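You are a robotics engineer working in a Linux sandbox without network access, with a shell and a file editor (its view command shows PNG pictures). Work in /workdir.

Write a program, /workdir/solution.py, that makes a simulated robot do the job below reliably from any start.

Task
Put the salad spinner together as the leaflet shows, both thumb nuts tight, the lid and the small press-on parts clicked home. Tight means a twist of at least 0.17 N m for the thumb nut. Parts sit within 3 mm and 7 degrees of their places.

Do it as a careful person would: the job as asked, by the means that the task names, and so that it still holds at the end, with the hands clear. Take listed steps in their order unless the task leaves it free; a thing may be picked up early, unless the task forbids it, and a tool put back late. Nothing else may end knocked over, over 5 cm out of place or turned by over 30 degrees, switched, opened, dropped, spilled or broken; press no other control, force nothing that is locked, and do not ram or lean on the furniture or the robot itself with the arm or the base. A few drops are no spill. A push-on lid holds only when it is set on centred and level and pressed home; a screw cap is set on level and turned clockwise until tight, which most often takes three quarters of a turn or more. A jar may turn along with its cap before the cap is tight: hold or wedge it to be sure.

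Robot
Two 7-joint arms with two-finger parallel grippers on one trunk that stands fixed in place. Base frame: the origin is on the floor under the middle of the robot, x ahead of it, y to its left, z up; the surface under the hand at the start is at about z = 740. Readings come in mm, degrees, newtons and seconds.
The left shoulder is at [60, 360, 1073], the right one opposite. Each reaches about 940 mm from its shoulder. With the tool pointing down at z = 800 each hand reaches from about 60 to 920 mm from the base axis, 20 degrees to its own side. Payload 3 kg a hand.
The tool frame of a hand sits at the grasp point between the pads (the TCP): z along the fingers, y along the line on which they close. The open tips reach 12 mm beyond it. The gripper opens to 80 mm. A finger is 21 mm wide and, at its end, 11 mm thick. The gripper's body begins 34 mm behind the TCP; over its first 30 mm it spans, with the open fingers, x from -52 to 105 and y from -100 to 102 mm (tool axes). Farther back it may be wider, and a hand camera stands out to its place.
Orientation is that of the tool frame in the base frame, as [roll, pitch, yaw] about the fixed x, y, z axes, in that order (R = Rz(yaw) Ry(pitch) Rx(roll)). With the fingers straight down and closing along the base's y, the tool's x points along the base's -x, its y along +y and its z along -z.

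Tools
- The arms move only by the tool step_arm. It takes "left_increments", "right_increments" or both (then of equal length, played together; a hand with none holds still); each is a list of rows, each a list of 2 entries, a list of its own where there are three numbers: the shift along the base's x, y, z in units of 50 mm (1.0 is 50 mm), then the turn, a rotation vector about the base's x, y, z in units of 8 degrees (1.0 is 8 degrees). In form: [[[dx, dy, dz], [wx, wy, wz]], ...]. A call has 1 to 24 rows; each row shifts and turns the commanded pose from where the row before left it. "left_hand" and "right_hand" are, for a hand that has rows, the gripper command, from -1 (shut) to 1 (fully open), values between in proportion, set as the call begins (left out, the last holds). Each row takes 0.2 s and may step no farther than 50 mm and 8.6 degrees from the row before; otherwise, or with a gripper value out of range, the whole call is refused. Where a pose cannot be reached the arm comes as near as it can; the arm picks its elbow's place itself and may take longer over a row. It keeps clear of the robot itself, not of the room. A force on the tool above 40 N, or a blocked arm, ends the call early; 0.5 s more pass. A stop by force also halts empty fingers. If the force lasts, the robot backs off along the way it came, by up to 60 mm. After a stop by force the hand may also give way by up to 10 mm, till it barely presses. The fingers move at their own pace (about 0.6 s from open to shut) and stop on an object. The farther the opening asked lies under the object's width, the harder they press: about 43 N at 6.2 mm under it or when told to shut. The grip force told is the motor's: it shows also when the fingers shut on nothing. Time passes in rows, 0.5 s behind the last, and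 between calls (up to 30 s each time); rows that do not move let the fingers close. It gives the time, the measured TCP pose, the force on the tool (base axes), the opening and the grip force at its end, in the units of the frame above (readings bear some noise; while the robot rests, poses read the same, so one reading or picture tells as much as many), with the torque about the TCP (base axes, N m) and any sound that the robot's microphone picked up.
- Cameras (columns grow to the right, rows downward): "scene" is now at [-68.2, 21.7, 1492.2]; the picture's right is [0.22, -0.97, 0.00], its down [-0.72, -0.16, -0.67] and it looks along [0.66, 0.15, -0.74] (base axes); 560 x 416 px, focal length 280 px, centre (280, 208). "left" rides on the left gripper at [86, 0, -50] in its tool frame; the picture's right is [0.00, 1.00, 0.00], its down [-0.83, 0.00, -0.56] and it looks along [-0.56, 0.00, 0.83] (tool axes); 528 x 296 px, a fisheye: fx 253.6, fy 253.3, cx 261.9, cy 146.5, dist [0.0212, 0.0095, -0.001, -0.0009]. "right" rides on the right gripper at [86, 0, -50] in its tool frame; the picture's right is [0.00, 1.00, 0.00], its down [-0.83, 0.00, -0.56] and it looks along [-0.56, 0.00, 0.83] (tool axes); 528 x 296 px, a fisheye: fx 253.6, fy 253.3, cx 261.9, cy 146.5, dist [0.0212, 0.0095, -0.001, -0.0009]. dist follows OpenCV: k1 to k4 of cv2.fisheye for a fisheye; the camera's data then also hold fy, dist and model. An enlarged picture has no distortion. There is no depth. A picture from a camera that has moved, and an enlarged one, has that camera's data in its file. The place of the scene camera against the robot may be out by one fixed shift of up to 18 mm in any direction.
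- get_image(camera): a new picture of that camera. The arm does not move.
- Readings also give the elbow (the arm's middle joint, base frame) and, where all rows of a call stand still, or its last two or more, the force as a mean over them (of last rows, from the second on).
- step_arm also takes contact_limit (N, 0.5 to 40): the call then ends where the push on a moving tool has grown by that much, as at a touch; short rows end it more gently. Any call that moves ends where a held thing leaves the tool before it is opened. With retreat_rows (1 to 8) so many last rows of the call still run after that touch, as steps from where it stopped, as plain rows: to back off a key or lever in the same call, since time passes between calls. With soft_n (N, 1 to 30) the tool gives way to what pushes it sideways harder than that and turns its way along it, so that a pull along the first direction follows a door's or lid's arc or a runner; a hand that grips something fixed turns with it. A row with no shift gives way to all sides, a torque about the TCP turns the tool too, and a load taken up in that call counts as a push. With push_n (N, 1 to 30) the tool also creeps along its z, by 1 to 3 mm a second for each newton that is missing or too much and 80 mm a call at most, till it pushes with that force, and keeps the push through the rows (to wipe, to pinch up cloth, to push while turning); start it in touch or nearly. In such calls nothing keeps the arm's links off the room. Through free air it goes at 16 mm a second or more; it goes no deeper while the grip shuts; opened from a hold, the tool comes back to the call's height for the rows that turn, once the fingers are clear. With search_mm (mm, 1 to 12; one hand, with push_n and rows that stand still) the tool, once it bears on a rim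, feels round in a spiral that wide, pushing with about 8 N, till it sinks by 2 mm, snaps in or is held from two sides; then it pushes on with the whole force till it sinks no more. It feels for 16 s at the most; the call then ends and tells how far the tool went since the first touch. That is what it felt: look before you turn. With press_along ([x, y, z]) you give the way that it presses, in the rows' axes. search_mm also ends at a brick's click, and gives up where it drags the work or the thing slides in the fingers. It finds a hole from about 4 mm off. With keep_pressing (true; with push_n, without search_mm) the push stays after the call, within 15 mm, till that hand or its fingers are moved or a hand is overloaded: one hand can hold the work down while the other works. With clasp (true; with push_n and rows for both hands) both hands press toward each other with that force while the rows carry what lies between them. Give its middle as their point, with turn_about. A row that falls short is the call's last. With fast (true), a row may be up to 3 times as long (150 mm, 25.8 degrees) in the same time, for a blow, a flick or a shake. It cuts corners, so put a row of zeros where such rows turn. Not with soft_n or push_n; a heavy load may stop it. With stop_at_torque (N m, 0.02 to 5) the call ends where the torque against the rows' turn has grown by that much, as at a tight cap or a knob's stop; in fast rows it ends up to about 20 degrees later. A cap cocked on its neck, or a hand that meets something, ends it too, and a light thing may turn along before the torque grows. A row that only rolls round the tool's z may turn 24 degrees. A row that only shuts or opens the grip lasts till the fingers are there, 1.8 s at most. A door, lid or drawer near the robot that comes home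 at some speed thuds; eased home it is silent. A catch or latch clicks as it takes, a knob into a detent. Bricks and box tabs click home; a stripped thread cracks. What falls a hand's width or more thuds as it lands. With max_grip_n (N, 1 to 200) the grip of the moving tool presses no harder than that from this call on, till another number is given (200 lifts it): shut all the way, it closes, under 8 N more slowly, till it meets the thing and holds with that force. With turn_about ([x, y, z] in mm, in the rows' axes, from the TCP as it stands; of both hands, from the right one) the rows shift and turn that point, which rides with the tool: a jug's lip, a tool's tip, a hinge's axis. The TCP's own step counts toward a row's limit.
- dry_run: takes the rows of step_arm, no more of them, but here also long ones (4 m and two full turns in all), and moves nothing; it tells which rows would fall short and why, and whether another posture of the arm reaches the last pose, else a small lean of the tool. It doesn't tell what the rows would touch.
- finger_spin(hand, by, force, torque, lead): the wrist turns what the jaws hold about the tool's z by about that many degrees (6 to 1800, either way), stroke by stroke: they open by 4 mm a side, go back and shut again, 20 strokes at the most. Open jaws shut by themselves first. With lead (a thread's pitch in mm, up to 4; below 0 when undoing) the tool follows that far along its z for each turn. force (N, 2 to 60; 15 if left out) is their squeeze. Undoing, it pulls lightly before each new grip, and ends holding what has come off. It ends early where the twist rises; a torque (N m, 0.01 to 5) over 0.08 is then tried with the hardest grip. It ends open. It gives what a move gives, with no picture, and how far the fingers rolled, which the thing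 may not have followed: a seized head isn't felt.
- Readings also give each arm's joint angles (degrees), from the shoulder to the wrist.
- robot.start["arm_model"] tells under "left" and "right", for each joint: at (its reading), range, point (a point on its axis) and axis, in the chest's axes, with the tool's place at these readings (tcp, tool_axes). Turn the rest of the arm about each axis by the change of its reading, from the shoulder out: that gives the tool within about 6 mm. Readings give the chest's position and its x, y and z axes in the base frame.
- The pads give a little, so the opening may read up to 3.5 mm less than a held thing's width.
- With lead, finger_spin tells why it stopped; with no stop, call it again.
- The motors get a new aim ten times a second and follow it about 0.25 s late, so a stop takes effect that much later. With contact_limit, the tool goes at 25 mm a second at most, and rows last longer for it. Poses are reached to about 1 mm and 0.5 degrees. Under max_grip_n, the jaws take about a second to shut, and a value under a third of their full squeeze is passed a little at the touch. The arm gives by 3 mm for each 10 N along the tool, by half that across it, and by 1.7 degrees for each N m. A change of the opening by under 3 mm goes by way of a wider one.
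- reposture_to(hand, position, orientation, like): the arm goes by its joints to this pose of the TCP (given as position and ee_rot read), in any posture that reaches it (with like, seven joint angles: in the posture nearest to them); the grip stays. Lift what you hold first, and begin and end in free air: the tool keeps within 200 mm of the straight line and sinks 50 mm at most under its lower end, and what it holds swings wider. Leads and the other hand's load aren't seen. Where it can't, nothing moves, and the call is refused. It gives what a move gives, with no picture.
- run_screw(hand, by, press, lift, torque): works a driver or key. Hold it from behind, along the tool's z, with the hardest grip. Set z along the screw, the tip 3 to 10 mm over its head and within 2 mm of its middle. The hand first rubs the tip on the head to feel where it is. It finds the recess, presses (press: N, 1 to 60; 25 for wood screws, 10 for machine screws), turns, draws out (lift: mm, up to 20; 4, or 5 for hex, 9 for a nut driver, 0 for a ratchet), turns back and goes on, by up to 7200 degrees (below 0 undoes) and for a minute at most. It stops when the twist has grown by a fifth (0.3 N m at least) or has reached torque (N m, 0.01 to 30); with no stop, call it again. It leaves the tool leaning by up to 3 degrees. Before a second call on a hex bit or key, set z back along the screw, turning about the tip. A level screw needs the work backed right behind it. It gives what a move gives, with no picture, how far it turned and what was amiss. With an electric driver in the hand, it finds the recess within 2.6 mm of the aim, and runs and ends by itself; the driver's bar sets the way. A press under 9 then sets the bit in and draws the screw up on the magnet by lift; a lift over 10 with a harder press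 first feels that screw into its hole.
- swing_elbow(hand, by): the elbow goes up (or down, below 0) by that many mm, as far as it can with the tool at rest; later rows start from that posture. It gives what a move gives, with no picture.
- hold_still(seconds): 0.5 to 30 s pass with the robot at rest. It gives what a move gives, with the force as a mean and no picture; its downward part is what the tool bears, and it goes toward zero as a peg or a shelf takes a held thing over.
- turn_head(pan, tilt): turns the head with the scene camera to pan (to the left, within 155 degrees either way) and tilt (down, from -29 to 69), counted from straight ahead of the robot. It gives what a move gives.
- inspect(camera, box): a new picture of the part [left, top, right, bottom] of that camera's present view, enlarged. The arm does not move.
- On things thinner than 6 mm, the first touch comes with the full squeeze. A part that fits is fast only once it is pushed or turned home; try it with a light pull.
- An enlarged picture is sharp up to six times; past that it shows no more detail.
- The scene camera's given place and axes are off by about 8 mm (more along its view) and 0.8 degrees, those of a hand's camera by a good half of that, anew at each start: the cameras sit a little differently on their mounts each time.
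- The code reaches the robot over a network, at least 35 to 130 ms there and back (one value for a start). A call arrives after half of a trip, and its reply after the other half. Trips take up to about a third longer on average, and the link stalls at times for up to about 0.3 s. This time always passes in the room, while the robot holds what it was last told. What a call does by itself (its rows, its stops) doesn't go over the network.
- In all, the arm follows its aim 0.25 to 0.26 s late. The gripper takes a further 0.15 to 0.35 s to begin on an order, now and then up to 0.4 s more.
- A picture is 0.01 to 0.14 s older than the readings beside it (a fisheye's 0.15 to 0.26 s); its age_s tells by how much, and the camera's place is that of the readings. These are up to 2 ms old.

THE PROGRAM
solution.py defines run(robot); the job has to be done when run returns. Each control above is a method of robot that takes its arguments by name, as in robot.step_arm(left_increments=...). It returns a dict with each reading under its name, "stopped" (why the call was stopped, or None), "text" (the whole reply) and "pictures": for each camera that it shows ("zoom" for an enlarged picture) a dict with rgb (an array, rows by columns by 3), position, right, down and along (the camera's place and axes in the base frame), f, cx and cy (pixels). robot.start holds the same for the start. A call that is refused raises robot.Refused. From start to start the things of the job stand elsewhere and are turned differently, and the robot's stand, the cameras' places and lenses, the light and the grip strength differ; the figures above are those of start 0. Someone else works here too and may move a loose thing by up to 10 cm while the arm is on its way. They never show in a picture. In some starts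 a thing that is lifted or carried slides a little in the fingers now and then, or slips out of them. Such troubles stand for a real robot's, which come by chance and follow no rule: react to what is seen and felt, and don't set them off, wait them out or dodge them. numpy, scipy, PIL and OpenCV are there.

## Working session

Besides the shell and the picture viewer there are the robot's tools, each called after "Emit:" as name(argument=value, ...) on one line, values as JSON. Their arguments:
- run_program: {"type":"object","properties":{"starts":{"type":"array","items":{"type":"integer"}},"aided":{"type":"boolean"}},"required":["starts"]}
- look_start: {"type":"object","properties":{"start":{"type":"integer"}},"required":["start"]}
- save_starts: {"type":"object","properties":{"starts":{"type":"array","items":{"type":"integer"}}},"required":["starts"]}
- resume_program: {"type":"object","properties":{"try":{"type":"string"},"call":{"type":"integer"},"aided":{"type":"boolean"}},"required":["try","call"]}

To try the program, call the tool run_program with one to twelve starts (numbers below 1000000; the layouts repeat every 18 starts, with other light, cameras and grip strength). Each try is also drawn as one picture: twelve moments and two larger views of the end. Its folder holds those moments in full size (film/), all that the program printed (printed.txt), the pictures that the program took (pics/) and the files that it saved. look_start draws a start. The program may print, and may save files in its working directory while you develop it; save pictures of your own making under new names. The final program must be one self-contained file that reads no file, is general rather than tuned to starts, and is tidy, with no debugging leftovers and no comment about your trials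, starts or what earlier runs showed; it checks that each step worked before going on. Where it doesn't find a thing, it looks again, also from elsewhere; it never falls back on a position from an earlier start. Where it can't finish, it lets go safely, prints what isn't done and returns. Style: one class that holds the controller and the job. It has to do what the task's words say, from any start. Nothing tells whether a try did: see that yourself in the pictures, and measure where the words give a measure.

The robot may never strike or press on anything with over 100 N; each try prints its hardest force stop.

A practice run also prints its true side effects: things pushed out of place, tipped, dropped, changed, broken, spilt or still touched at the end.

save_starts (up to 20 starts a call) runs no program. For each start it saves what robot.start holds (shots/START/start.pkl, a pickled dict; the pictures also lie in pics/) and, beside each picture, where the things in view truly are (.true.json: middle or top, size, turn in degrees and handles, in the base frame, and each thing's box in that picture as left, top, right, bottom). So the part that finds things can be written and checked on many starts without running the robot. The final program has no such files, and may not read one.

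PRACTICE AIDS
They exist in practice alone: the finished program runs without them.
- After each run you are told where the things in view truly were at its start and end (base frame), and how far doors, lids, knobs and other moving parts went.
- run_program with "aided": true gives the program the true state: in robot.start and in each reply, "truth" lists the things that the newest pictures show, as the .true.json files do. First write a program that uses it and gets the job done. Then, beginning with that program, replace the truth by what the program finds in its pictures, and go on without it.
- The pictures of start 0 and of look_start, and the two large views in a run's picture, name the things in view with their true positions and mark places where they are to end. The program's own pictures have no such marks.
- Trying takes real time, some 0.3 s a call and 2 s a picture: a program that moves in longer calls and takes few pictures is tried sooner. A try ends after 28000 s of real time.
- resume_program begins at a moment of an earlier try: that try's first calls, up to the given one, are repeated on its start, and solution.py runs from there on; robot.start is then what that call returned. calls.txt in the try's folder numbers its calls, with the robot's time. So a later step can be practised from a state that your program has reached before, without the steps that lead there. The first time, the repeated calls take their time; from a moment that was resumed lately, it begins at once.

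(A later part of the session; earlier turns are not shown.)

```bash
cd /workdir; cat src/b_parts.py
```

```text
# ---------------------------------------------------------------- the kit (mm; each part's origin is under its axis)

AXLE, IDLER_PIN, DRAIN, STUDS = (58.0, 0.0), (18.1, 20.7), (-35.0, -66.0), ((-52.0, 0.0), (24.0, -46.0))
LID_TOP, COVER_TOP, CRANK_ARM = 17.5, 16.5, 36.0
TABLE, TRAY_HALF, TRAY_FLOOR, HOLDERS = 740.0, np.array([130, 170]), 4.0, ((30, -60, 9.5), (90, -60, 11.5))
HANDLE = pose((-30, 60, LID_TOP), 24)
COVER_DISCS = [(*AXLE, 38), (*IDLER_PIN, 24), (*STUDS[0], 14), (*STUDS[1], 14)]


def rounded(radius, foot, top, fillet):
    return [(radius, foot), (radius, top - fillet), (radius - 0.3 * fillet, top - 0.3 * fillet), (radius - fillet, top)]


def plug(stem, stem_top, head, top):
    return shape([lathe([(stem - 1, 0), (stem, 1), (stem, stem_top), (head, stem_top), (head, top - 1.7),
                         (head - 1.7, top)])])


def gear(count, root, tip, extras=(), marks=()):
    return shape([[teeth(count, root, tip, 2.8, z) for z in (0, 9)], lathe([(root + 0.1, 0), (root + 0.1, 10)], n=48),
                  *extras], marks)


def square_shaft(side, foot, shoulder, tip, top):
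    return [slab(s, s, z) for s, z in ((side, foot), (side, shoulder), (tip, top))]


def bowl_shape(floor=True):
    key = [slab(width, 7.7, z) + [0, -97.7, 0] for width, z in ((15.5, 74), (15.5, 94), (8, 100))]
    pivot = [lathe([(10, 7.8), (10, 8.3)]), lathe(rounded(4, 8.3, 18, 1.5))]
    return shape([key, *pivot * floor], [circle(94, 99.5, n=96), *[circle(59.6, 1.5, n=64)] * floor])


def basket_shape():
    column = [(12, 45), (12, 79.5), (9.5, 82.3), (6.2, 82.3), (6.2, 93), (4.7, 94), (4.7, 101.3), (2.6, 104.3)]
    return shape([lathe(column)], [circle(80.8, 72.2, n=96), circle(84, 72.2, n=96)])


def lid_shape():
    z = LID_TOP
    solids = [lathe([(100.1, 0), (100.1, z)], n=96), lathe(rounded(4, z, z + 58, 1.5), AXLE, 20),
              lathe(rounded(3, z, z + 11, 1.2), IDLER_PIN, 16),
              [carry(HANDLE, hull([(x, y, r) for x in (-21.5, 21.5) for y in (-3, 3)], h))
               for r, h in ((4, 0), (4, 18), (2, 20))]]
    solids += [lathe([(6, z), (6, z + 14), *rounded(3, z + 14, z + 27, 1)], at, 16) for at in STUDS]
    arrow = np.array([(0, -99, z + 0.2), (11, -82.1, z + 0.2), (-11, -82.1, z + 0.2)])
    return shape(solids, [circle(6.6, z), circle(7.7, z, DRAIN), arrow])


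def cover_shape():
    z = COVER_TOP
    return shape([[hull(COVER_DISCS, 0), hull(COVER_DISCS, z)], lathe([(10, z), (10, z + 11), (7.1, z + 11), (7.1, z + 1)])],
                 [circle(11.7, z, AXLE)] + [circle(3.6, z, at) for at in STUDS])


def crank_shape():
    end = (CRANK_ARM, 0)
    return shape([lathe([(14, 0), (14, 15.8)]), [slab(22, 14, z) + [20, 0, 0] for z in (0, 7.8)],
                  lathe([(9, 0), (9, 9)], end), lathe(rounded(4, 9, 26.5, 1.3), end, 20)], [slab(15.7, 15.7, 15.8)])


def tray_outline(z):
    corners = [(a * (TRAY_HALF[0] - 18), b * (TRAY_HALF[1] - 18), 18) for a in (-1, 1) for b in (-1, 1)]
    return hull(corners, z)


def tray_shape():
    return shape([lathe([(r, TRAY_FLOOR), (r, 18), (r - 3.8, 18), (r - 3.8, 6)], (x, y)) for x, y, r in HOLDERS],
                 [tray_outline(10.5)])


def tray_discs():
    a, b = TRAY_HALF - 3.5
    rim = [(side * a, y, 3.5, 11) for side in (-1, 1) for y in np.linspace(14 - b, b - 14, 52)]
    rim += [(x, side * b, 3.5, 11) for side in (-1, 1) for x in np.linspace(14 - a, a - 14, 39)]
    rim += [(i * (a - 14.5 + x), k * (b - 14.5 + y), 3.5, 11) for i in (-1, 1) for k in (-1, 1)
            for x, y, _ in circle(14.5, n=16)[1:4]]
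    return rim + [(*holder, 18) for holder in HOLDERS]


def kind(mesh, period, discs, tint=None, ring=(7, 16, 15), rests=(), grip=(0, 0, 0), width=0, headings=range(0, 360, 15)):
    """What the program knows of a kind of part.

    period: the turn after which it looks the same (0: round); discs: (x, y, radius, top) that cover it;
    tint: its brightness and hue against the table's, and how far the brightness varies;
    ring: the least and greatest radius and the height of a round outline on it;
    rests: the tilts at which it can lie; grip, width, headings: where and how the tool holds it.
    """
    return Record(mesh=mesh, period=period, discs=np.array(discs, float), tint=tint, ring=ring, rests=rests,
                  grip=np.array(grip, float), width=width, headings=headings, height=mesh.points[:, 2].max(),
                  radius=norm(mesh.points[:, :2]).max())


WOOD = np.array([4.55, 0.32, 0.42])
WOOD_TINT, TRAY_TINT, MARK_TINT = (0, 0, 0, 0.6), (0.3, -0.45, -0.53, 0.45), (0.15, 0.34, 0.35, 0.45)
MARKS = {'bowl': (98, 92), 'lid': (88, LID_TOP)}
KINDS = {
    'tray': kind(tray_shape(), 360, tray_discs(), TRAY_TINT, (0, 0, TRAY_FLOOR)),
    'bowl': kind(bowl_shape(), 360, [(0, 0, 64 + 0.3 * z, z) for z in range(10, 101, 10)] + [(0, -95, 9, 100)],
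                 ring=(91, 97, 100)),
    'basket': kind(basket_shape(), 0, [(0, 0, 84, 73), (0, 0, 12, 105)], (0.0, -0.67, 0.4, 0.5), (79, 87, 72),
                   grip=(0, 0, 78), width=24),
    'lid': kind(lid_shape(), 360, [(0, 0, 100, LID_TOP), (*AXLE, 4, 76), (*IDLER_PIN, 3, 29)]
                + [(*at, 6, 45) for at in STUDS] + [(*carry(HANDLE, (x, 0, 0))[:2], 8, 38) for x in range(-18, 19, 9)],
                (0.72, -0.27, -0.38, 0.3), (96, 104, LID_TOP), grip=carry(HANDLE, (0, 0, 14.5)), width=14, headings=(24, 204)),
    'cover': kind(cover_shape(), 360, [(*d, COVER_TOP) for d in COVER_DISCS] + [(0, 0, 10, 28)]
                  + [(x, y, r, COVER_TOP) for x, y, r in ((-26, -1, 21), (-4, -4, 30), (25, -15, 36))],
                  (-0.08, -0.72, 0.48, 0.35), (0, 0, COVER_TOP), grip=(0, 0, COVER_TOP + 14), width=20),
    'large gear': kind(gear(24, 27, 32.3, [lathe([(11, 10), (11, 32.2)]), square_shaft(14.8, 32.2, 46, 11, 48.4)]),
                       90, [(0, 0, 32.5, 10), (0, 0, 11, 48.5)], (-0.09, 0.34, 0.3, 0.3), (25, 34, 10),
                       grip=(0, 0, 32), width=22),
    'crank': kind(crank_shape(), 360, [(0, 0, 14, 16), (16, 0, 7, 8), (24, 0, 7, 8), (CRANK_ARM, 0, 9, 9), (CRANK_ARM, 0, 4, 27)],
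                  (0.65, -0.29, -0.38, 0.35), grip=(0, 0, 15.5), width=28),
    'idler gear': kind(gear(12, 11.85, 17.2, marks=[circle(3.25, 10)]), 30, [(0, 0, 17.3, 10)], (-0.05, -0.64, -0.93, 0.35),
                       grip=(0, 0, 15), width=34, headings=range(0, 360, 30)),
    'small gear': kind(gear(10, 9.3, 14.75, marks=[slab(9, 9, 10)]), 180, [(0, 0, 14.8, 10)], (0.2, -0.11, 0.7, 0.35),
                       grip=(0, 0, 15), width=29, headings=range(18, 360, 36)),
    'bush': kind(shape([lathe(rounded(8, 0, 15.6, 2))], [circle(4.4)]), 0, [(0, 0, 8, 16)], (0.65, -0.27, -0.28, 0.3),
                 rests=(90,), grip=(0, 0, 16), width=16),
    'nut 1': kind(shape([lathe([(10.8, 0), (10.8, 13), (10.1, 14)])], [circle(3.3), circle(3.3, 14)]), 0, [(0, 0, 11, 14)],
                (-0.6, -0.25, -0.36, 0.28), rests=(90,), grip=(0, 0, 15.5), width=22),
    'stopper': kind(plug(7.3, 9, 12, 22), 0, [(0, 0, 12, 22)], (0.0, -0.32, -0.4, 0.25),
                    rests=(60,), grip=(0, 0, 24), width=24),
    'button': kind(plug(5.3, 12.9, 10, 22.4), 0, [(0, 0, 10, 23)], (-0.11, 0.8, -0.27, 0.35),
                   rests=(74,), grip=(0, 0, 26), width=20),
    'grip': kind(shape([lathe(rounded(11, 0, 30, 3))], [circle(4.2)]), 0, [(0, 0, 11, 30)], (0.18, 0.1, -0.98, 0.35),
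                 rests=(90,), grip=(0, 0, 22), width=22),
    'cap': kind(shape([lathe(rounded(10, 0, 13, 0.8))], [circle(4.2)]), 0, [(0, 0, 10, 13)], (0.35, -0.26, -0.34, 0.5),
                rests=(90,), grip=(0, 0, 15.5), width=20),
}
KINDS['nut 2'] = KINDS['nut 1']
DETAILS = {'bowl': (bowl_shape(floor=False), range(-12, 13, 3)),
           'basket': (shape([square_shaft(7.8, 95.9, 101.3, 4.4, 104.3)]), range(-45, 45, 6)),
           'large gear': (shape([square_shaft(14.8, 32.2, 46, 11, 48.4)]), range(-45, 45, 6))}
LEAFLET = kind(shape([[slab(193, 420, 0), slab(2, 420, 265)]]), 180, [], (0.35, -0.23, -0.3, 0.45), (0, 0, 0))


def seat(host, at, entry, short=0.0, clicks=False):
    """Where a part belongs on its host, how far above that they first meet, and how far short of it lowering ends."""
    return Record(host=host, at=np.array(at, float), entry=entry, short=short, clicks=clicks)


SEATS = {
    'bush': seat('bowl', (0, 0, 8.3), 35, short=37),
    'basket': seat('bowl', (0, 0, 9.6), 16),
    'lid': seat('bowl', (0, 0, 88), 28, short=2, clicks=True),
    'small gear': seat('basket', (0, 0, 88 + LID_TOP - 9.6), 9),
    'idler gear': seat('lid', (*IDLER_PIN, LID_TOP), 11, short=7),
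    'large gear': seat('lid', (*AXLE, LID_TOP), 58),
    'cover': seat('lid', (0, 0, LID_TOP), 58),
    'nut 1': seat('lid', (*STUDS[0], LID_TOP + COVER_TOP), 11, short=6.5),
    'nut 2': seat('lid', (*STUDS[1], LID_TOP + COVER_TOP), 11, short=6.5),
    'button': seat('cover', (0, 0, COVER_TOP - 1.9), 13, clicks=True),
    'stopper': seat('lid', (*DRAIN, LID_TOP - 9), 9, clicks=True),
    'crank': seat('large gear', (0, 0, 32.2), 26),
    'cap': seat('lid', (*AXLE, LID_TOP + 49.5), 10, clicks=True),
    'grip': seat('crank', (CRANK_ARM, 0, 8), 18, clicks=True),
}
NUTS = ('nut 1', 'nut 2')
LOOK_ALIKES = ('bush', 'cap', 'stopper', *NUTS)
STROKE, SWING, TWISTS = 270, 44, (0.3, 0.25, 0.23, 0.21, 0.21)
TEETH = {'small gear': 10, 'idler gear': 12, 'large gear': 24}


def discs_of(name, T):
    """The upright discs (x, y, radius, top) that cover a part at a pose."""
    part = KINDS[name]
    if lean_of(T) > 20:
        points = carry(T, part.mesh.points)
        return np.array([[*points.mean(0)[:2], norm((points - points.mean(0))[:, :2]).max(), points[:, 2].max()]])
    return np.c_[carry(T, part.discs[:, :3] * [1, 1, 0])[:, :2], part.discs[:, 2], T[2, 3] + part.discs[:, 3]]


def meshing_yaw(driver, A, name, at):
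    """A yaw at which the teeth of a gear at a point fall between those of the driver at pose A."""
    toward = bearing(at - A[:3, 3])
    return toward + 180 + ((toward - yaw_of(A)) * TEETH[driver] - 180) / TEETH[name]


# ---------------------------------------------------------------- the robot's hands (tool frame)

SHOULDERS = {'left': np.array([60, 360, 1073.0]), 'right': np.array([60, -360, 1073.0])}
WRIST_MIDDLE = {'left': 135, 'right': 225}
LOOKOUTS = {'right': [(510, -90), (760, -90), (760, -330), (510, -330)],
            'left': [(510, 150), (760, 150), (760, 390), (510, 390), (510, 620), (760, 620)]}
WRIST_GAP = 24
OFFSETS = ((0, 0), (0, 2), (0, 4), (0, 6.5), (4, 0), (-4, 0))
PITCHES = (-48, -40, -32, -24, -16, -8, 0, 8, 16, 24, 30)
FINGER = shape([[slab(width, outer - inner, z) + [0, (inner + outer) / 2, 0] for width, inner, outer, z in
                 ((22, 12, 28, -37), (22, 6, 15, -10), (22, -0.3, 15, -9.9), (22, -0.3, 13, 12.3))]])


def tool_pose(at, heading, pitch=0.0):
    """Fingers down, the camera toward heading; a pitch above 0 lowers the camera's side."""
    return pose(at, heading, pitch, 180)


def tool_angles(T):
    """The heading, the pitch and the roll of a tool pose."""
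    return np.degrees([np.arctan2(T[1, 0], T[0, 0]), -np.arcsin(T[2, 0]), np.arctan2(-T[2, 1], -T[2, 2])])


def fingers(T, opening):
    return [(FINGER, T @ pose(yaw=side) @ pose((0, opening / 2, 0))) for side in (0, 180)]


def wrist_turn(hand, T):
    """How far the wrist is from the middle of its range at this pose."""
    return wrap(yaw_of(T) - bearing(T[:3, 3] - SHOULDERS[hand]) - WRIST_MIDDLE[hand])


def stretch(hand, T):
    """The distance from the shoulder to the wrist at this pose."""
    back = SHOULDERS[hand] - (T[:3, 3] - 207 * T[:3, 2])
    along = back @ T[:3, 2]
    return np.hypot(along, norm(back - along * T[:3, 2]) - 88)


def reachable(hand, T):
    return abs(wrist_turn(hand, T)) < 148 and all(240 < stretch(hand, raised(T, by)) < 704 for by in (0, 990 - T[2, 3]))


def sheet(x0, x1, half, z, step):
    x, y = np.meshgrid(np.linspace(x0, x1, int((x1 - x0) / step) + 2), np.linspace(-half, half, int(2 * half / step) + 2))
    return np.c_[x.ravel(), y.ravel(), np.full(x.size, z)]


HAND = np.vstack([sheet(-24, 24, 102, -36, 6), sheet(-53, -24, 22, -40, 7), sheet(-46, 32, 102, -48, 10),
                  *(sheet(-54, 32, 102, z, 14) for z in (-57, -78, -100)), sheet(32, 80, 22, -82, 12),
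                  carry(pose((94, 0, -62), pitch=-34), np.vstack([sheet(-14, 14, 15, z, 8) for z in (-14, 0, 14)])),
                  sheet(-20, 20, 95, -130, 16), *(circle(47, z, n=20) for z in (-112, -135, -160))])
SLIDE = sheet(-12, 12, 25, -22, 6) - [0, 57, 0]


@cache
def finger_points(opening):
    one = np.vstack([sheet(-11, 11, thick / 2, z, 6) + [0, (opening + thick) / 2, 0]
                     for thick, z in ((13, 12.3), (14, 2), (15, -10), (21, -23), (28, -36))])
    return np.vstack([one, one * [1, -1, 1], SLIDE])


def wrist_points(hand, T):
    """Points under the wrist and the forearm, with the elbow up; each stands for a disc of radius WRIST_GAP."""
    flange, axis = carry(T, (0, 0, -207)), T[:3, 2]
    back = (SHOULDERS[hand] - flange) / norm(SHOULDERS[hand] - flange)
    rise = np.degrees(np.arccos(np.clip(stretch(hand, T) / 720, 0, 1)))
    forearm = carry(pose(yaw=bearing(back), pitch=-rise), (norm(back[:2]), 0, back[2]))
    hinge = np.cross(axis, forearm) / norm(np.cross(axis, forearm))
    spine = flange + 88 * np.cross(hinge, axis) + sheet(0, 160, 80, 0, 34)[:, :2] @ [forearm, hinge]
    return np.vstack([spine - 56 * UP, (spine[:, None] + circle(24, -32, n=6)).reshape(-1, 3)])


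def clearance(points, discs, enough=12.0):
    """How far the points keep from the side or the top of every disc; height counts threefold."""
    least, most = points.min(0), points.max(0)
    outside = norm(discs[:, :2] - np.clip(discs[:, :2], least[:2], most[:2])) - discs[:, 2]
    discs = discs[(outside < enough) & (discs[:, 3] > least[2] - enough / 3)]
    points = points[points[:, 2] < discs[:, 3].max(initial=0) + enough / 3]
    aside = cdist(points[:, :2], discs[:, :2]) - discs[:, 2]
    return np.maximum(aside, 3 * (points[:, 2:] - discs[:, 3])).min(initial=enough)


def tip_depth(pitch):
    """How far the fingers reach under the TCP at a pitch."""
    return polar(1, abs(pitch))[:2] @ [12.3, 11]


def grasps(name, P, pitches=PITCHES, offsets=OFFSETS):
    """The ways to hold a part where it rests, the plainest first; an offset is a shift (ahead, up) of the tool."""
    part, tilt, points = KINDS[name], lean_of(P), carry(P, KINDS[name].mesh.points)
    tips = carry(P, part.grip) - 12.3 * UP
    if tilt > 45:
        tips = np.r_[carry(P, max(17.5, part.grip[2] - 2) * UP)[:2], points[:, 2].min() + 2]
    holds = [(tips, heading, part.width) for heading in yaw_of(P) + np.array(part.headings)]
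    if 45 < tilt < 135:
        along = bearing(P[:3, 2])
        holds = [(tips, along + turn, part.width) for turn in (0, 180)]
        holds += [(np.r_[middle_of(name, P)[:2], tips[2]], along + turn, np.ptp(points @ polar(1, along))) for turn in (90, 270)]
    options = [Record(cost=abs(pitch) / 12 + 0.5 * up + 0.8 * abs(ahead) + glare(heading), width=width, pitch=pitch,
                      offset=(ahead, up), tool=tool_pose(at + polar(ahead, heading, tip_depth(pitch) + up), heading, pitch))
               for pitch in pitches for ahead, up in offsets for at, heading, width in holds
               if at[2] + up + polar(7, abs(pitch))[1] < points[:, 2].max() - 3.6]
    return sorted(options, key=lambda option: option.cost)


def put_downs(hand, name, held, spot, pitch):
    """The reachable poses of the tool and of its part for putting the part down on a spot."""
    level = tool_pose((0, 0, 0), 0, np.clip(pitch, PITCHES[0], PITCHES[-1]))
    lowest = min(carry(level @ held, KINDS[name].mesh.points)[:, 2].min(), -tip_depth(tool_angles(level)[1]) - 1)
    level = pose(-np.r_[middle_of(name, level @ held)[:2], lowest]) @ level
    for turn in sorted(range(-135, 136, 30), key=abs):
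        T = pose(spot, bearing(spot - SHOULDERS[hand]) + WRIST_MIDDLE[hand] + turn) @ level
        if reachable(hand, T):
            yield T, T @ held


def crowding(room, least=-1.0):
    """A cost for having little room."""
    return np.inf if room < least else 0.8 * max(0.0, 9 - room) + 10 * max(0.0, 1.5 - room)


def glare(heading):
    """A cost for looking toward the window."""
    return max(0.0, -np.cos(np.radians(heading))) ** 2
```

```bash
cd /workdir; sed -n 258,465p src/d_job.py
```

```text
        at = middle_of(name, was)
        at[2] = floor_at(self.things['tray'], at)
        if carry(was, part.mesh.points)[:, 2].min() > TABLE + 6:
            fits = {(name, 0): locate(view, part.mesh, [was], 6, [2, 2, 3, 4, 4, 6], self.blinds(name))}
        else:
            rivals = [other for other in LOOK_ALIKES if name in LOOK_ALIKES and other not in self.fitted]
            fits = {(other, tilt): refit(view, other, at, 9, tilt) for other in {name, *rivals} for tilt in (0, *KINDS[other].rests)}
        seen, tilt = max(fits, key=lambda key: fits[key].score + 0.08 * (key[0] == name) + 0.08 * (abs(key[1] - lean_of(was)) < 20))
        if fits[seen, tilt].score < 0.4:
            self.empty.append(middle_of(name, self.things.pop(name)))
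            raise RuntimeError(f'the {name} is no longer where it was')
        self.things[name], self.things[seen] = self.things[seen], fits[seen, tilt].pose
        turned = wrap(yaw_of(self.things[name]) - yaw_of(was), 360 / TEETH.get(name, 1)) * bool(part.period)
        return seen == name and norm(self.things[name][:3, 2] - was[:3, 2]) < 0.3 and abs(turned) < 8

    def follow(self, view):
        """Measure anew the spinner as a whole, which may have slid or turned about the tool."""
        frame, pivot = self.frame, pose(self.now['left_position'])
        mesh, was, blinds, spread = KINDS[frame].mesh, self.things[frame], self.blinds(frame), [3, 3, 0, 0, 0, 3]
        best = locate(view, mesh, [was], 8, spread, blinds, keep=2)
        for wide in (False, True) if frame == 'lid' else ():
            if wide and best.score < 0.55:
                guesses = [pivot @ pose(yaw=turn) @ inv(pivot) @ was for turn in range(-90, 21, 6)]
                f = locate(view, mesh, guesses, 14, spread, blinds, keep=3)
                best = f if f.score > best.score + 0.08 else best
            if best.score < 0.7:
                f = locate(view, mesh, [best.pose @ pose(yaw=turn) for turn in range(-12, 13, 3)], 2, spread, blinds)
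                best = max(best, f, key=lambda f: f.score)
        if best.score < (0.36 if frame == 'lid' else 0.25):
            raise RuntimeError('the spinner is no longer where it was')
        self.note(frame, best.pose)

    def measure_seat(self, view, host):
        """Measure the key, the square or the pin that a part is to go on."""
        mesh, turns = DETAILS.get(host, (KINDS[host].mesh, range(-32, 33, 4)))
        play, guesses = 3 if host == 'bowl' else 0.5, [self.things[host] @ pose(yaw=turn) for turn in turns]
        f = locate(view, mesh, guesses, play + 0.5, [play, play, 0, 0, 0, 4], self.blinds(host), keep=4)
        if host == 'bowl':
            if f.score < 0.3:
                raise RuntimeError('the bowl is no longer where it was')
            self.note(host, f.pose)
        elif f.score > 0.3:
            self.things[host] = f.pose

    def sight_key(self):
        """Look at the bowl's key from close by, for the lid will hide it."""
        point = carry(self.things['bowl'], (0, -15, 100))
        headings = sorted(yaw_of(self.things['bowl']) - 90 + np.arange(0, 360, 30), key=glare)
        poses = [self.viewpoint('left', point, 215, heading, 18) for heading in headings]
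        self.take_turn('left')
        self.travel('left', next(T for T in poses if reachable('left', T) and self.room('left', T, 80) > 5), 80)
        self.measure_seat(self.picture('left', point, 400), 'bowl')

    def measure_hold(self, hand, view):
        """Measure how the part sits between the fingers, in which it may have slid down."""
        held = self.held[hand]
        part, T = KINDS[held.name], self.tool(hand)
        turns = [1, 1, 3 if part.period else 0]
        f = locate(view, part.mesh, [T @ held.taken], 3, [1, 1, 0.4, *turns], axes=T[:3, :2].T)
        slid = locate(view, part.mesh, [raised(T @ held.taken, -6)], 3.5, [0.4, 0.4, 2, *turns], axes=(T[:3, 1], UP))
        f = slid if slid.score > 1.2 * f.score else f
        if f.score > 0.3:
            held.pose = inv(T) @ f.pose

    # ------------------------------------------------------------ planning

    def on_spinner(self, P):
        return norm((P - self.things['bowl'])[:2, 3]) < 100 and P[2, 3] > TABLE + 5

    def obstacles(self, but=None):
        return np.vstack([discs_of(name, T) for name, T in self.things.items() if name != but])

    def room(self, hand, T, opening, name=None, P=None, others=None):
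        """The room that the arm has at a pose, while it handles a part at pose P."""
        others = self.obstacles(name) if others is None else others
        body, wrist = carry(T, HAND), wrist_points(hand, T)
        tips, own = carry(T, finger_points(opening) if opening else [-36 * UP]), discs_of(name, P) if name else others[:0]
        x, y, z = carry(inv(self.leaflet), np.vstack([wrist, body, tips])).T
        off_leaflet = np.max([np.abs(x) - 96.5 * (1 - z / 265), np.abs(y) - 210, z - 265], 0) - 4
        off_leaflet[:len(wrist)] -= WRIST_GAP
        every, ungripped = np.vstack([others, own]), own[norm(own[:, :2] - T[:2, 3]) > own[:, 2] + 7]
        return min(off_leaflet.min(), 3 * (min(body[:, 2].min(), wrist[:, 2].min()) - TABLE - 2), clearance(body, every),
                   clearance(wrist, every + [0, 0, WRIST_GAP, 0]), clearance(tips, np.vstack([others, ungripped])))

    def doubt(self, T):
        """A cost for a grasp that is like one that has failed."""
        return 10 * sum(norm((T - failed)[:3, 3]) < 25 and np.sum(T[:3, :3] * failed[:3, :3]) > 2.6 for failed in self.missed)

    def homes(self, name):
        """The poses in which a part may end, each as (cost, pose)."""
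        host = self.things[SEATS[name].host]
        at = carry(pose(host[:3, 3], yaw_of(host)), SEATS[name].at)
        driver = {'idler gear': 'small gear', 'large gear': 'idler gear'}.get(name)
        if driver:
            yaws = meshing_yaw(driver, self.things[driver], name, at) + np.arange(0, 360, 360 / TEETH[name])
        else:
            yaws = yaw_of(host) + np.arange(0, 360, {'lid': 360, 'cover': 360, 'small gear': 90, 'crank': 90}.get(name, 10))
        period = {'large gear': 90, 'crank': 360}.get(name)
        return [(abs(wrap(yaw - yaw_of(self.things['lid']) - 90, period)) / 10 if period else 0, pose(at, yaw)) for yaw in yaws]

    def stroke(self, name):
        """The first and the last turn of the wrist in the longest clockwise stroke that has room on a nut."""
        at, others = carry(self.homes(name)[0][1], KINDS[name].grip), self.obstacles(name)
        turns, middle = np.arange(STROKE / 2, -STROKE / 2 - 1, -5), bearing(at - SHOULDERS['left']) + WRIST_MIDDLE['left']
        runs = ndimage.label([clearance(carry(tool_pose(at, middle + turn), SLIDE), others) > 6 for turn in turns])[0]
        return turns[runs == 1 + np.argmax(np.bincount(runs)[1:])][[0, -1]]

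    def seating(self, name, held, near=None, least=-np.inf):
        """The left tool's best pose for putting a held part home."""
        seat, best, first = SEATS[name], Record(cost=np.inf), self.stroke(name)[0] if name in NUTS else None
        for cost, home in self.homes(name):
            T = home @ inv(held)
            if near is not None:
                cost += abs(wrap(yaw_of(T) - yaw_of(near)))
            else:
                cost += abs(wrist_turn('left', T) - first + 5) / 5 if name in NUTS else glare(yaw_of(T))
            if cost < best.cost and reachable('left', T):
                opening = None if seat.host == 'bowl' else KINDS[name].width + 7
                room = self.room('left', raised(T, seat.short), opening, name, raised(home, seat.short))
                cost += crowding(room, least)
                best = min(best, Record(cost=cost, tool=T, home=home), key=lambda option: option.cost)
        return best

    def can_seat(self, name, held):
        key = tuple(np.round(held[:3, 0 if KINDS[name].period else 2:], 1).flat)
        if key not in self.seatable:
            self.seatable[key] = self.seating(name, held, least=1.5).cost < np.inf
        return self.seatable[key]

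    def spots(self, hand, name, P):
        """Free places on the table or the tray within a hand's reach and the left one's, the roomiest first."""
        part, discs = KINDS[name], self.obstacles(name)
        grid = np.vstack([P[:3, 3], level_grid((550, 200), 500, 20, 0).reshape(-1, 3)])
        needed = discs[:, 2] + np.maximum(min(part.radius, 70) + 10, np.where(discs[:, 3] > TABLE + 36, 110, 40))
        slack = np.minimum((cdist(grid[:, :2], discs[:, :2]) - needed).min(1), 10)
        fits = (slack > -60) & (norm((grid - SHOULDERS[hand])[:, :2]) < 780)
        fits &= np.abs(norm((grid - SHOULDERS['left'])[:, :2]) - 570) < (190 if part.radius < 60 else 290)
        order = np.argsort(0.03 * norm((grid - grid[0])[:, :2]) - slack)
        return [np.r_[grid[k, :2], floor_at(self.things['tray'], grid[k])] for k in order[fits[order]]
                if cv2.pointPolygonTest(self.ground, tuple(grid[k, :2]), True) > 0.6 * part.radius][:60]

    def may_release(self, hand, T, width, name, P, others):
        return clearance(carry(P, KINDS[name].mesh.points), others) > 8 and self.room(hand, T, width + 14, name, P, others) > 4

    def way_in(self, name, P):
        """The best grasp with which the left hand can take a standing part from pose P straight to its home."""
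        best, others, in_bowl = Record(cost=np.inf), self.obstacles(name), name == 'basket' and self.on_spinner(P)
        offsets = {'bush': [(0, 6)], 'idler gear': [(0, 1.5), (0, 3.5)]}.get(name, OFFSETS[:4 if name == 'crank' else 3])
        for way in grasps(name, P, PITCHES if KINDS[name].radius > 60 else (0,), offsets) if lean_of(P) < 20 else ():
            if way.cost < best.cost and reachable('left', way.tool):
                room = self.room('left', way.tool, None if in_bowl else way.width + 10, name, P, others)
                way.cost += crowding(room) + self.doubt(way.tool)
                if way.cost < best.cost and self.can_seat(name, inv(way.tool) @ P):
                    best, way.hand, way.rest = way, 'left', None
        return best

    def way_round(self, name, P, tilt):
        """The best grasp with which a hand can put a part down at a tilt, where it is easier to take."""
        options, others, tried = [], self.obstacles(name), set()
        for way in grasps(name, P):
            axis, pitch = way.tool[:3, :3].T @ P[:3, 2], way.pitch
            if abs(tilt - lean_of(P)) > 20:
                upright = np.degrees(np.arctan2(-axis[0], -axis[2]))
                pitch = min(wrap(upright + tilt), wrap(upright - tilt), key=abs) if abs(axis[1]) < 0.3 else 180
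            lean = abs(pitch - np.clip(pitch, PITCHES[0], PITCHES[-1]))
            for hand in SHOULDERS:
                if lean < 21 and reachable(hand, way.tool) and sum(option.cost < way.cost + 1 for option in options) < 12:
                    room = self.room(hand, way.tool, way.width + 10, name, P, others)
                    cost = way.cost + lean / 2 + crowding(room) + self.doubt(way.tool)
                    if cost < np.inf:
                        options.append(Record(**{**vars(way), 'cost': cost, 'hand': hand, 'last_pitch': pitch}))
        spots = {hand: self.spots(hand, name, P) for hand in SHOULDERS}
        for way in sorted(options, key=lambda option: option.cost)[:12]:
            for spot in spots[way.hand][:12 if tilt else None]:
                for way.release, Q in put_downs(way.hand, name, inv(way.tool) @ P, spot, way.last_pitch):
                    yaw = bearing(Q[:3, 2]) if tilt else yaw_of(Q) * bool(KINDS[name].period)
                    way.rest, key = resting(name, spot, yaw, tilt) if tilt else pose(spot, yaw), (*spot, yaw // 15)
                    if key not in tried and self.may_release(way.hand, way.release, way.width, name, Q, others):
                        tried.add(key)
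                        if (self.way_round(name, way.rest, 0) if tilt else self.way_in(name, way.rest)).cost < 6 + 10 * bool(tilt):
                            return way
        return Record(cost=np.inf)

    def way(self, name):
        P, self.seatable = self.things[name], {}
        best = self.way_in(name, P)
        if best.cost > 6:
            way = self.way_round(name, P, 0)
            if way.cost == np.inf and lean_of(P) > 45:
                way = self.way_round(name, P, min(90, lean_of(P)))
            best = way if way.cost + 4 < best.cost else best
        return best

    def shoves(self, name):
        """The most promising ways to push the spinner away from a part."""
        bowl, part, options = self.things['bowl'][:3, 3], self.things[name][:3, 3], []
        discs = np.vstack([discs_of(*thing) for thing in self.things.items() if thing[0] not in self.fitted])
        outline = np.vstack([circle(r, z, n=90) for r, z in ((68, 5), (80, 45), (102, 75))]) + bowl
        for far, angle in product((25, 40, 65, 95), range(0, 360, 20)):
            shift = polar(far, angle)
            gain, reach = norm(bowl + shift - part) - norm(bowl - part), norm((bowl + shift - SHOULDERS['left'])[:2])
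            if all(clearance(outline + share * shift, discs) > 3 for share in (0.5, 1)) and 420 < reach < 720:
                cost = 3 + far / 30
                starts = (tool_pose(bowl + polar(-112, angle, 102), angle + turn) for turn in (0, 180))
                options += [Record(cost=cost, promise=gain / 10 - cost, shove=shift, tool=T) for T in starts
                            if reachable('left', T) and self.room('left', T, 80) > 4][:1]
        return sorted(options, key=lambda option: -option.promise)[:12]
```

```bash
cd /workdir; cat dev/h.py dev/e10.py dev/t13.py dev/ed.py dev/lg.py dev/build.py
```

```text
import pickle, time, base64, zlib, traceback
np.set_printoptions(precision=1, suppress=True, linewidth=200)
TRUE = {'spinner bowl': 'bowl', 'pivot bush': 'bush', 'spinner basket': 'basket', 'spinner lid': 'lid', 'gear cover': 'cover', 'thumb nut': 'nut', 'drain stopper': 'stopper', 'brake button': 'button', 'spinner crank': 'crank', 'spinner grip': 'grip', 'axle cap': 'cap', 'gear tray': 'tray'}
KEEP = ('things', 'fitted', 'held', 'ground', 'leaflet', 'to_do', 'missed', 'empty', 'correction', 'n', 'mount')
class Dev(SpinnerJob):
    n = 0; verbose = False; log = None
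    def __init__(self, robot):
        extra = 0
        if 'left' not in robot.start.get('pictures', {}) or 'left_position' not in robot.start:
            st = dict(robot.hold_still(seconds=0.5)); st['pictures'] = {h: robot.get_image(camera=h)['pictures'][h] for h in ('left', 'right')}
            robot.start = st; extra = 3
        super().__init__(robot)
        self.log = open('log.txt', 'w')
        if 'STATE' in globals():
            self.__dict__.update(pickle.loads(zlib.decompress(base64.b64decode(STATE))))
        self.n += extra
    def jot(self, *a): print(f'#{self.n} {self.now["clock"]:.0f}s', *a, file=self.log, flush=True)
    def save(self, tag=''):
        pickle.dump({k: getattr(self, k) for k in KEEP}, open('s%04d.pkl' % self.n, 'wb')); self.jot('SAVED', tag)
    def call(self, control, **a):
        r = super().call(control, **a); self.n += 1
        if control == 'inspect':
            p = dict(r['pictures']['zoom']); p['state'] = {k: v for k, v in self.now.items() if k not in ('pictures', 'text', 'truth', 'arm_model')}; p['truth'] = r.get('truth'); p['hand'] = a['camera']; p['corr'] = self.correction.get(a['camera'])
            p['job'] = {k: getattr(self, k) for k in KEEP}
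            pickle.dump(p, open('p%04d.pkl' % self.n, 'wb'))
        odd = {k: v for k, v in r.items() if not k.startswith(('left', 'right', 'chest', 'head', 'clock', 'text', 'truth', 'pictures', 'stopped in', 'stops so far')) and v}
        if odd.get('stopped'): odd['stopped'] = odd['stopped'].split(';')[0].replace('the force on the tool changed by as much as was asked', 'TOUCH').replace('stopped in ', '')[:110]
        h = a.get('hand') or a.get('camera') or ('left' if 'left_increments' in a or control != 'step_arm' else 'right')
        who = '<'.join(f.name for f in traceback.extract_stack()[-2::-1] if f.name in vars(SpinnerJob) and f.name not in ('play', 'go', 'call'))[:40]
        self.jot(h[0], control if control != 'step_arm' else '', who, *self.reading(h), odd or '')
        return r
    def reading(self, h):
        L = self.now
        return L[h + '_position'], L[h + '_ee_rot'], 'F', L[h + '_force'], 'M', L[h + '_moment'], 'w', L[h + '_gripper_width']
    def say(self, h, tag='', *more): print(f'#{self.n}', tag, *self.reading(h), *more)
    def true(self, name):
        return [(t['centre'], t['foot_top_z'], t['yaw'], t['tilt']) for t in self.now.get('truth') or [] if TRUE.get(t['name'], t['name']) == name.rstrip(' 12')]
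def show(T): return np.r_[T[:3, 3], Rotation.from_matrix(T[:3, :3]).as_euler('ZYX', degrees=True)]
CAL0 = {'left': twist(np.array([0.214, 2.633, 7.496, 0.063, 0.321, -0.211])), 'right': twist(np.array([-3.494, -1.775, -5.914, -0.387, 0.314, -0.148])), }
def _logged(fn):
    def wrapper(view, mesh, guesses, *a, **k):
        f = fn(view, mesh, guesses, *a, **k)
        if JOB and (f.score > 0.3 or len(guesses) < 20): JOB[0].jot('   locate', ([n for n in KINDS if KINDS[n].mesh is mesh] + ['detail ' + n for n in DETAILS if DETAILS[n][0] is mesh])[0], show(f.pose), 'moved', between(guesses[len(guesses) // 2], f.pose), 'score %.2f' % f.score, f.seen)
        return f
    return wrapper
JOB = []; locate = _logged(locate)
import warnings; warnings.simplefilter('ignore')
class Whole(Dev):
    fails = 0; limit = 6
    def survey(self):
        if self.things:
            self.to_do = [n for n in self.to_do if n not in self.fitted[:-1] and (n in NUTS or n not in self.fitted)]
            return
        super().survey(); self.save('survey')
        for n, T in self.things.items(): self.jot('   found', n, show(T))
    def plan(self, name):
        w = super().plan(name)
        self.jot('PLAN', name, show(self.things[name]), 'cost %.1f' % w.cost, ('shove', w.shove) if w.shove is not None else (w.hand, show(w.tool), w.offset, None if w.rest is None else show(w.rest)))
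        return w
    def roll(self, by, stride, **o):
        r = super().roll(by, stride, **o)
        if o.get('stop_at_torque', 0) > 0.15: self.jot('TWIST', o['stop_at_torque'], 'ran' if r else 'STOP'); print('T%.2f%s' % (o['stop_at_torque'], '-' if r else '+'), end=' ')
        return r
    def recover(self, name, thorough):
        try: super().recover(name, thorough)
        except RuntimeError as e: self.failed(name, e); raise
    def failed(self, name, e):
        self.jot('FAILED', name, e, self.true(name)); print(f'#{self.n}', end=' '); self.fails += 1; self.save('fail')
        if self.fails >= self.limit: print(name, e); raise KeyboardInterrupt
    def step(self, fn, name):
        self.jot('INSERT', name)
        try: fn(name)
        except RuntimeError as e: self.failed(name, e); raise
        self.jot('FITTED', name, 'clicked', self.clicked, show(self.things[name]), self.true(name))
        self.to_do.remove(name); self.save(name); self.to_do.append(name)
        if SEATS[name].clicks and not self.clicked: print('NO CLICK', name)
    def insert(self, name): self.step(super().insert, name)
    def screw_on(self, name): self.step(super().screw_on, name)
def run(robot):
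    j = Whole(robot); JOB.append(j); t = time.process_time()
    try: j.run()
    except KeyboardInterrupt: pass
    except Exception: print(traceback.format_exc()[-900:])
    j.jot('cpu', time.process_time() - t)
from data import *
from truth import truth
from multiprocessing import Pool
def world(T):
    things = {}
    for t in T:
        n = t['name']
        if n == 'nut': n = 'nut 2' if 'nut 1' in things else 'nut 1'
        if n not in KINDS: continue
        things[n] = true_pose(t) if t['tilt'] < 5 else resting(n, np.array([*t['centre'][:2], t['foot_top_z'][0]]), t['yaw'], KINDS[n].rests[0])
    return things
def job(T):
    things = world(T); L = [t for t in T if t['name'] == 'leaflet']
    j = SpinnerJob.__new__(SpinnerJob); j.things = things; j.fitted = ['bowl']; j.held = {}; j.missed = []; j.station = things['bowl'][:3, 3]; j.leaflet = pose((*L[0]['centre'][:2], 740), L[0]['yaw'] + 90) if L else pose((1020, 200, 740))
    j.ground = cv2.convexHull(np.vstack([carry(T, KINDS[n].mesh.points)[:, :2] for n, T in things.items()]).astype(np.float32)); return j
def one(a):
    s, seed = a
    T = pickle.load(open([r for r in RUNS if r.endswith(f'start{s}')][0] + '/truth.pkl', 'rb')) if s not in (11, 12, 17) else truth(s)
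    j = job(T); out = [str(s)]; t0 = time.time(); rng = np.random.default_rng(seed * 100 + s)
    for n in SEATS:
        if seed and rng.random() < 0.5:
            for _ in range(30):
                P = j.things[n]; at = middle_of(n, P) + polar(rng.uniform(30, 100), rng.uniform(0, 360)); at[2] = floor_at(j.things['tray'], at)
                Q = resting(n, at, rng.uniform(0, 360), rng.choice([0, *KINDS[n].rests]) if seed > 1 else 0)
                if clearance(carry(Q, KINDS[n].mesh.points), j.obstacles(n)) > 5 and cv2.pointPolygonTest(j.ground, tuple(at[:2]), True) > 0: j.things[n] = Q; break
        for k in range(5):
            t1 = time.time()
            try: w = j.plan(n)
            except RuntimeError as e: out.append(f'FAIL {n} {show(j.things[n]).round()} {time.time()-t1:.0f}s'); w = None; break
            if w.shove is not None:
                j.things = {o: pose(w.shove * (o in j.fitted)) @ P for o, P in j.things.items()}; out.append(f'SHOVE{norm(w.shove):.0f}/{norm(j.things["bowl"][:3,3]-j.station):.0f}[{time.time()-t1:.0f}s]'); continue
            p = tool_angles(w.tool)[1]
            if w.rest is not None: out.append(f'{n}:{w.hand[0]}{p:.0f}' + ('L' if lean_of(j.things[n]) > 45 else '') + (f'({w.cost:.0f})' if w.cost > 7 else '') + (f'[{time.time()-t1:.0f}s]' if time.time() - t1 > 4 else '')); j.things[n] = w.rest
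            else:
                if abs(p) > 1 or w.cost > 5: out.append(f'{n}=>{p:.0f}({w.cost:.0f})')
                break
        e = j.seating(n, inv(w.tool) @ j.things[n]) if w else None
        j.things[n] = e.home if e else j.homes(n)[0][1]; j.fitted.append(n)
        if 0: out.append(f'<{n} {e.cost:.1f} h{yaw_of(e.tool)-yaw_of(j.things["bowl"]):.0f}>' if e else '')
    return ' '.join(out) + f' {time.time()-t0:.0f}s'
if __name__ == '__main__':
    for r in Pool(2).imap(one, [(s, int(sys.argv[1])) for s in range(18)]): print(r, flush=True)
def sub(p, pairs):
    p = '/workdir/src/' + p; s=open(p).read()
    for a,b in pairs:
        if isinstance(a, tuple):
            i=s.index(a[0]); k=s.index(a[1], i) if a[1] else len(s); s=s[:i]+b+s[k:]
        else:
            assert s.count(a)==1, (s.count(a), a); s=s.replace(a,b)
    open(p,'w').write(s)
"""lg.py RUN_start a-b [a-b ...] [/regex]  compact log"""
import sys, re, glob
run = glob.glob('/workdir/runs/%s*' % sys.argv[1] if '_' not in sys.argv[1] else '/workdir/runs/%s_start%s' % tuple(sys.argv[1].split('_')))[0]
rs = [tuple(map(int, a.split('-'))) for a in sys.argv[2:] if a[0] != '/']; pat = [a[1:] for a in sys.argv[2:] if a[0] == '/']
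cnt = {}
for l in open(run + '/log.txt'):
    m = re.match(r'#(\d+)', l)
    if not m: continue
    n = int(m[1])
    if rs and not any(a <= n <= b for a, b in rs): continue
    if pat and not re.search(pat[0], l): continue
    if not pat and re.search(r'settle<|SAVED|inspect|travel<park|found |calibrate|from_above', l): continue
    if not pat and 'locate' in l and (cnt.__setitem__(n, cnt.get(n, 0) + 1) or cnt[n] > 4): continue
    l = re.sub(r' \d+s ', ' ', l, count=1); l = re.sub(r'(\w+(<\w+)?)(<[\w<]*)? \[', r'\1 [', l, count=1); l = re.sub(r'\.0\b', '', l); l = re.sub(r'(-?\d{9})\.\d\b(?=[,\]] ?[^\[]*\] F)', r'\1', l)
    if 'roll' not in l: l = re.sub(r' M \[[^]]*\]', '', l)
    l = re.sub(r"\{'stopped': 'stopped in row (\d+) \(\w+ hand\): the force on the tool changed[^']*'", r'TOUCH\1{', l); l = re.sub(r"'hardest press of base, trunk or arm so far'", 'hp', l)
    l = re.sub(r'\s+', ' ', l).replace(', ', ' ').replace('[ ', '[').replace(' ]', ']').replace(' 0. 0.]', ']').replace('. ', ' ').replace('{}', '')
    print(l[:190])
import sys, glob, base64, zlib
src = ''.join(open(f).read() for f in sorted(glob.glob('/workdir/src/[a-z]_*.py')))
extra = ''
for f in sys.argv[1:]:
    if f.endswith('.py'): extra += open('/workdir/dev/' + f).read()
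    else:
        if ':' in f:
            run, n = f.split(':'); f = glob.glob(f'/workdir/runs/{run}*/s%04d.pkl' % int(n))[0]; print(f)
        extra += '\nSTATE = %r\n' % base64.b64encode(zlib.compress(open(f, 'rb').read()))
open('/workdir/solution.py', 'w').write(src + extra)
open('/workdir/dev/lib.py', 'w').write(src)
compile(src + extra, 'solution.py', 'exec')
```

```bash
cd /workdir; grep -h -o "'heard': [^}]*" runs/043*/log.txt runs/039*/log.txt | sort | uniq -c | sort -rn | head -20
```

```text
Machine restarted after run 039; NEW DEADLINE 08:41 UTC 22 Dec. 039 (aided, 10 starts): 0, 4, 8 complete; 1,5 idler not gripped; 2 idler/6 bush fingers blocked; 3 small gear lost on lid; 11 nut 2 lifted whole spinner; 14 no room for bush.
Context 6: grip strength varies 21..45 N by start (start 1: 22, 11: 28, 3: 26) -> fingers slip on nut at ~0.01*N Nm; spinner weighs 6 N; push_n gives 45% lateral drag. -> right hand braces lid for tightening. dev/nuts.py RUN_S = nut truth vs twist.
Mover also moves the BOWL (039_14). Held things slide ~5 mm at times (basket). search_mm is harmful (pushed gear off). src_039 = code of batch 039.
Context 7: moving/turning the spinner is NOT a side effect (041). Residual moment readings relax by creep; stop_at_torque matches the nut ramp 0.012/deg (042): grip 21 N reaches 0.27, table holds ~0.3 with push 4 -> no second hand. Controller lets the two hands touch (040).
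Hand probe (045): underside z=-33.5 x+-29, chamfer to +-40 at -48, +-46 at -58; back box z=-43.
     33 'heard': 'snap'
      3 'heard': 'pop'
      2 'heard': 'thud'
      1 'heard': 'thud, thud, thud'
      1 'heard': 'thud, thud'
```

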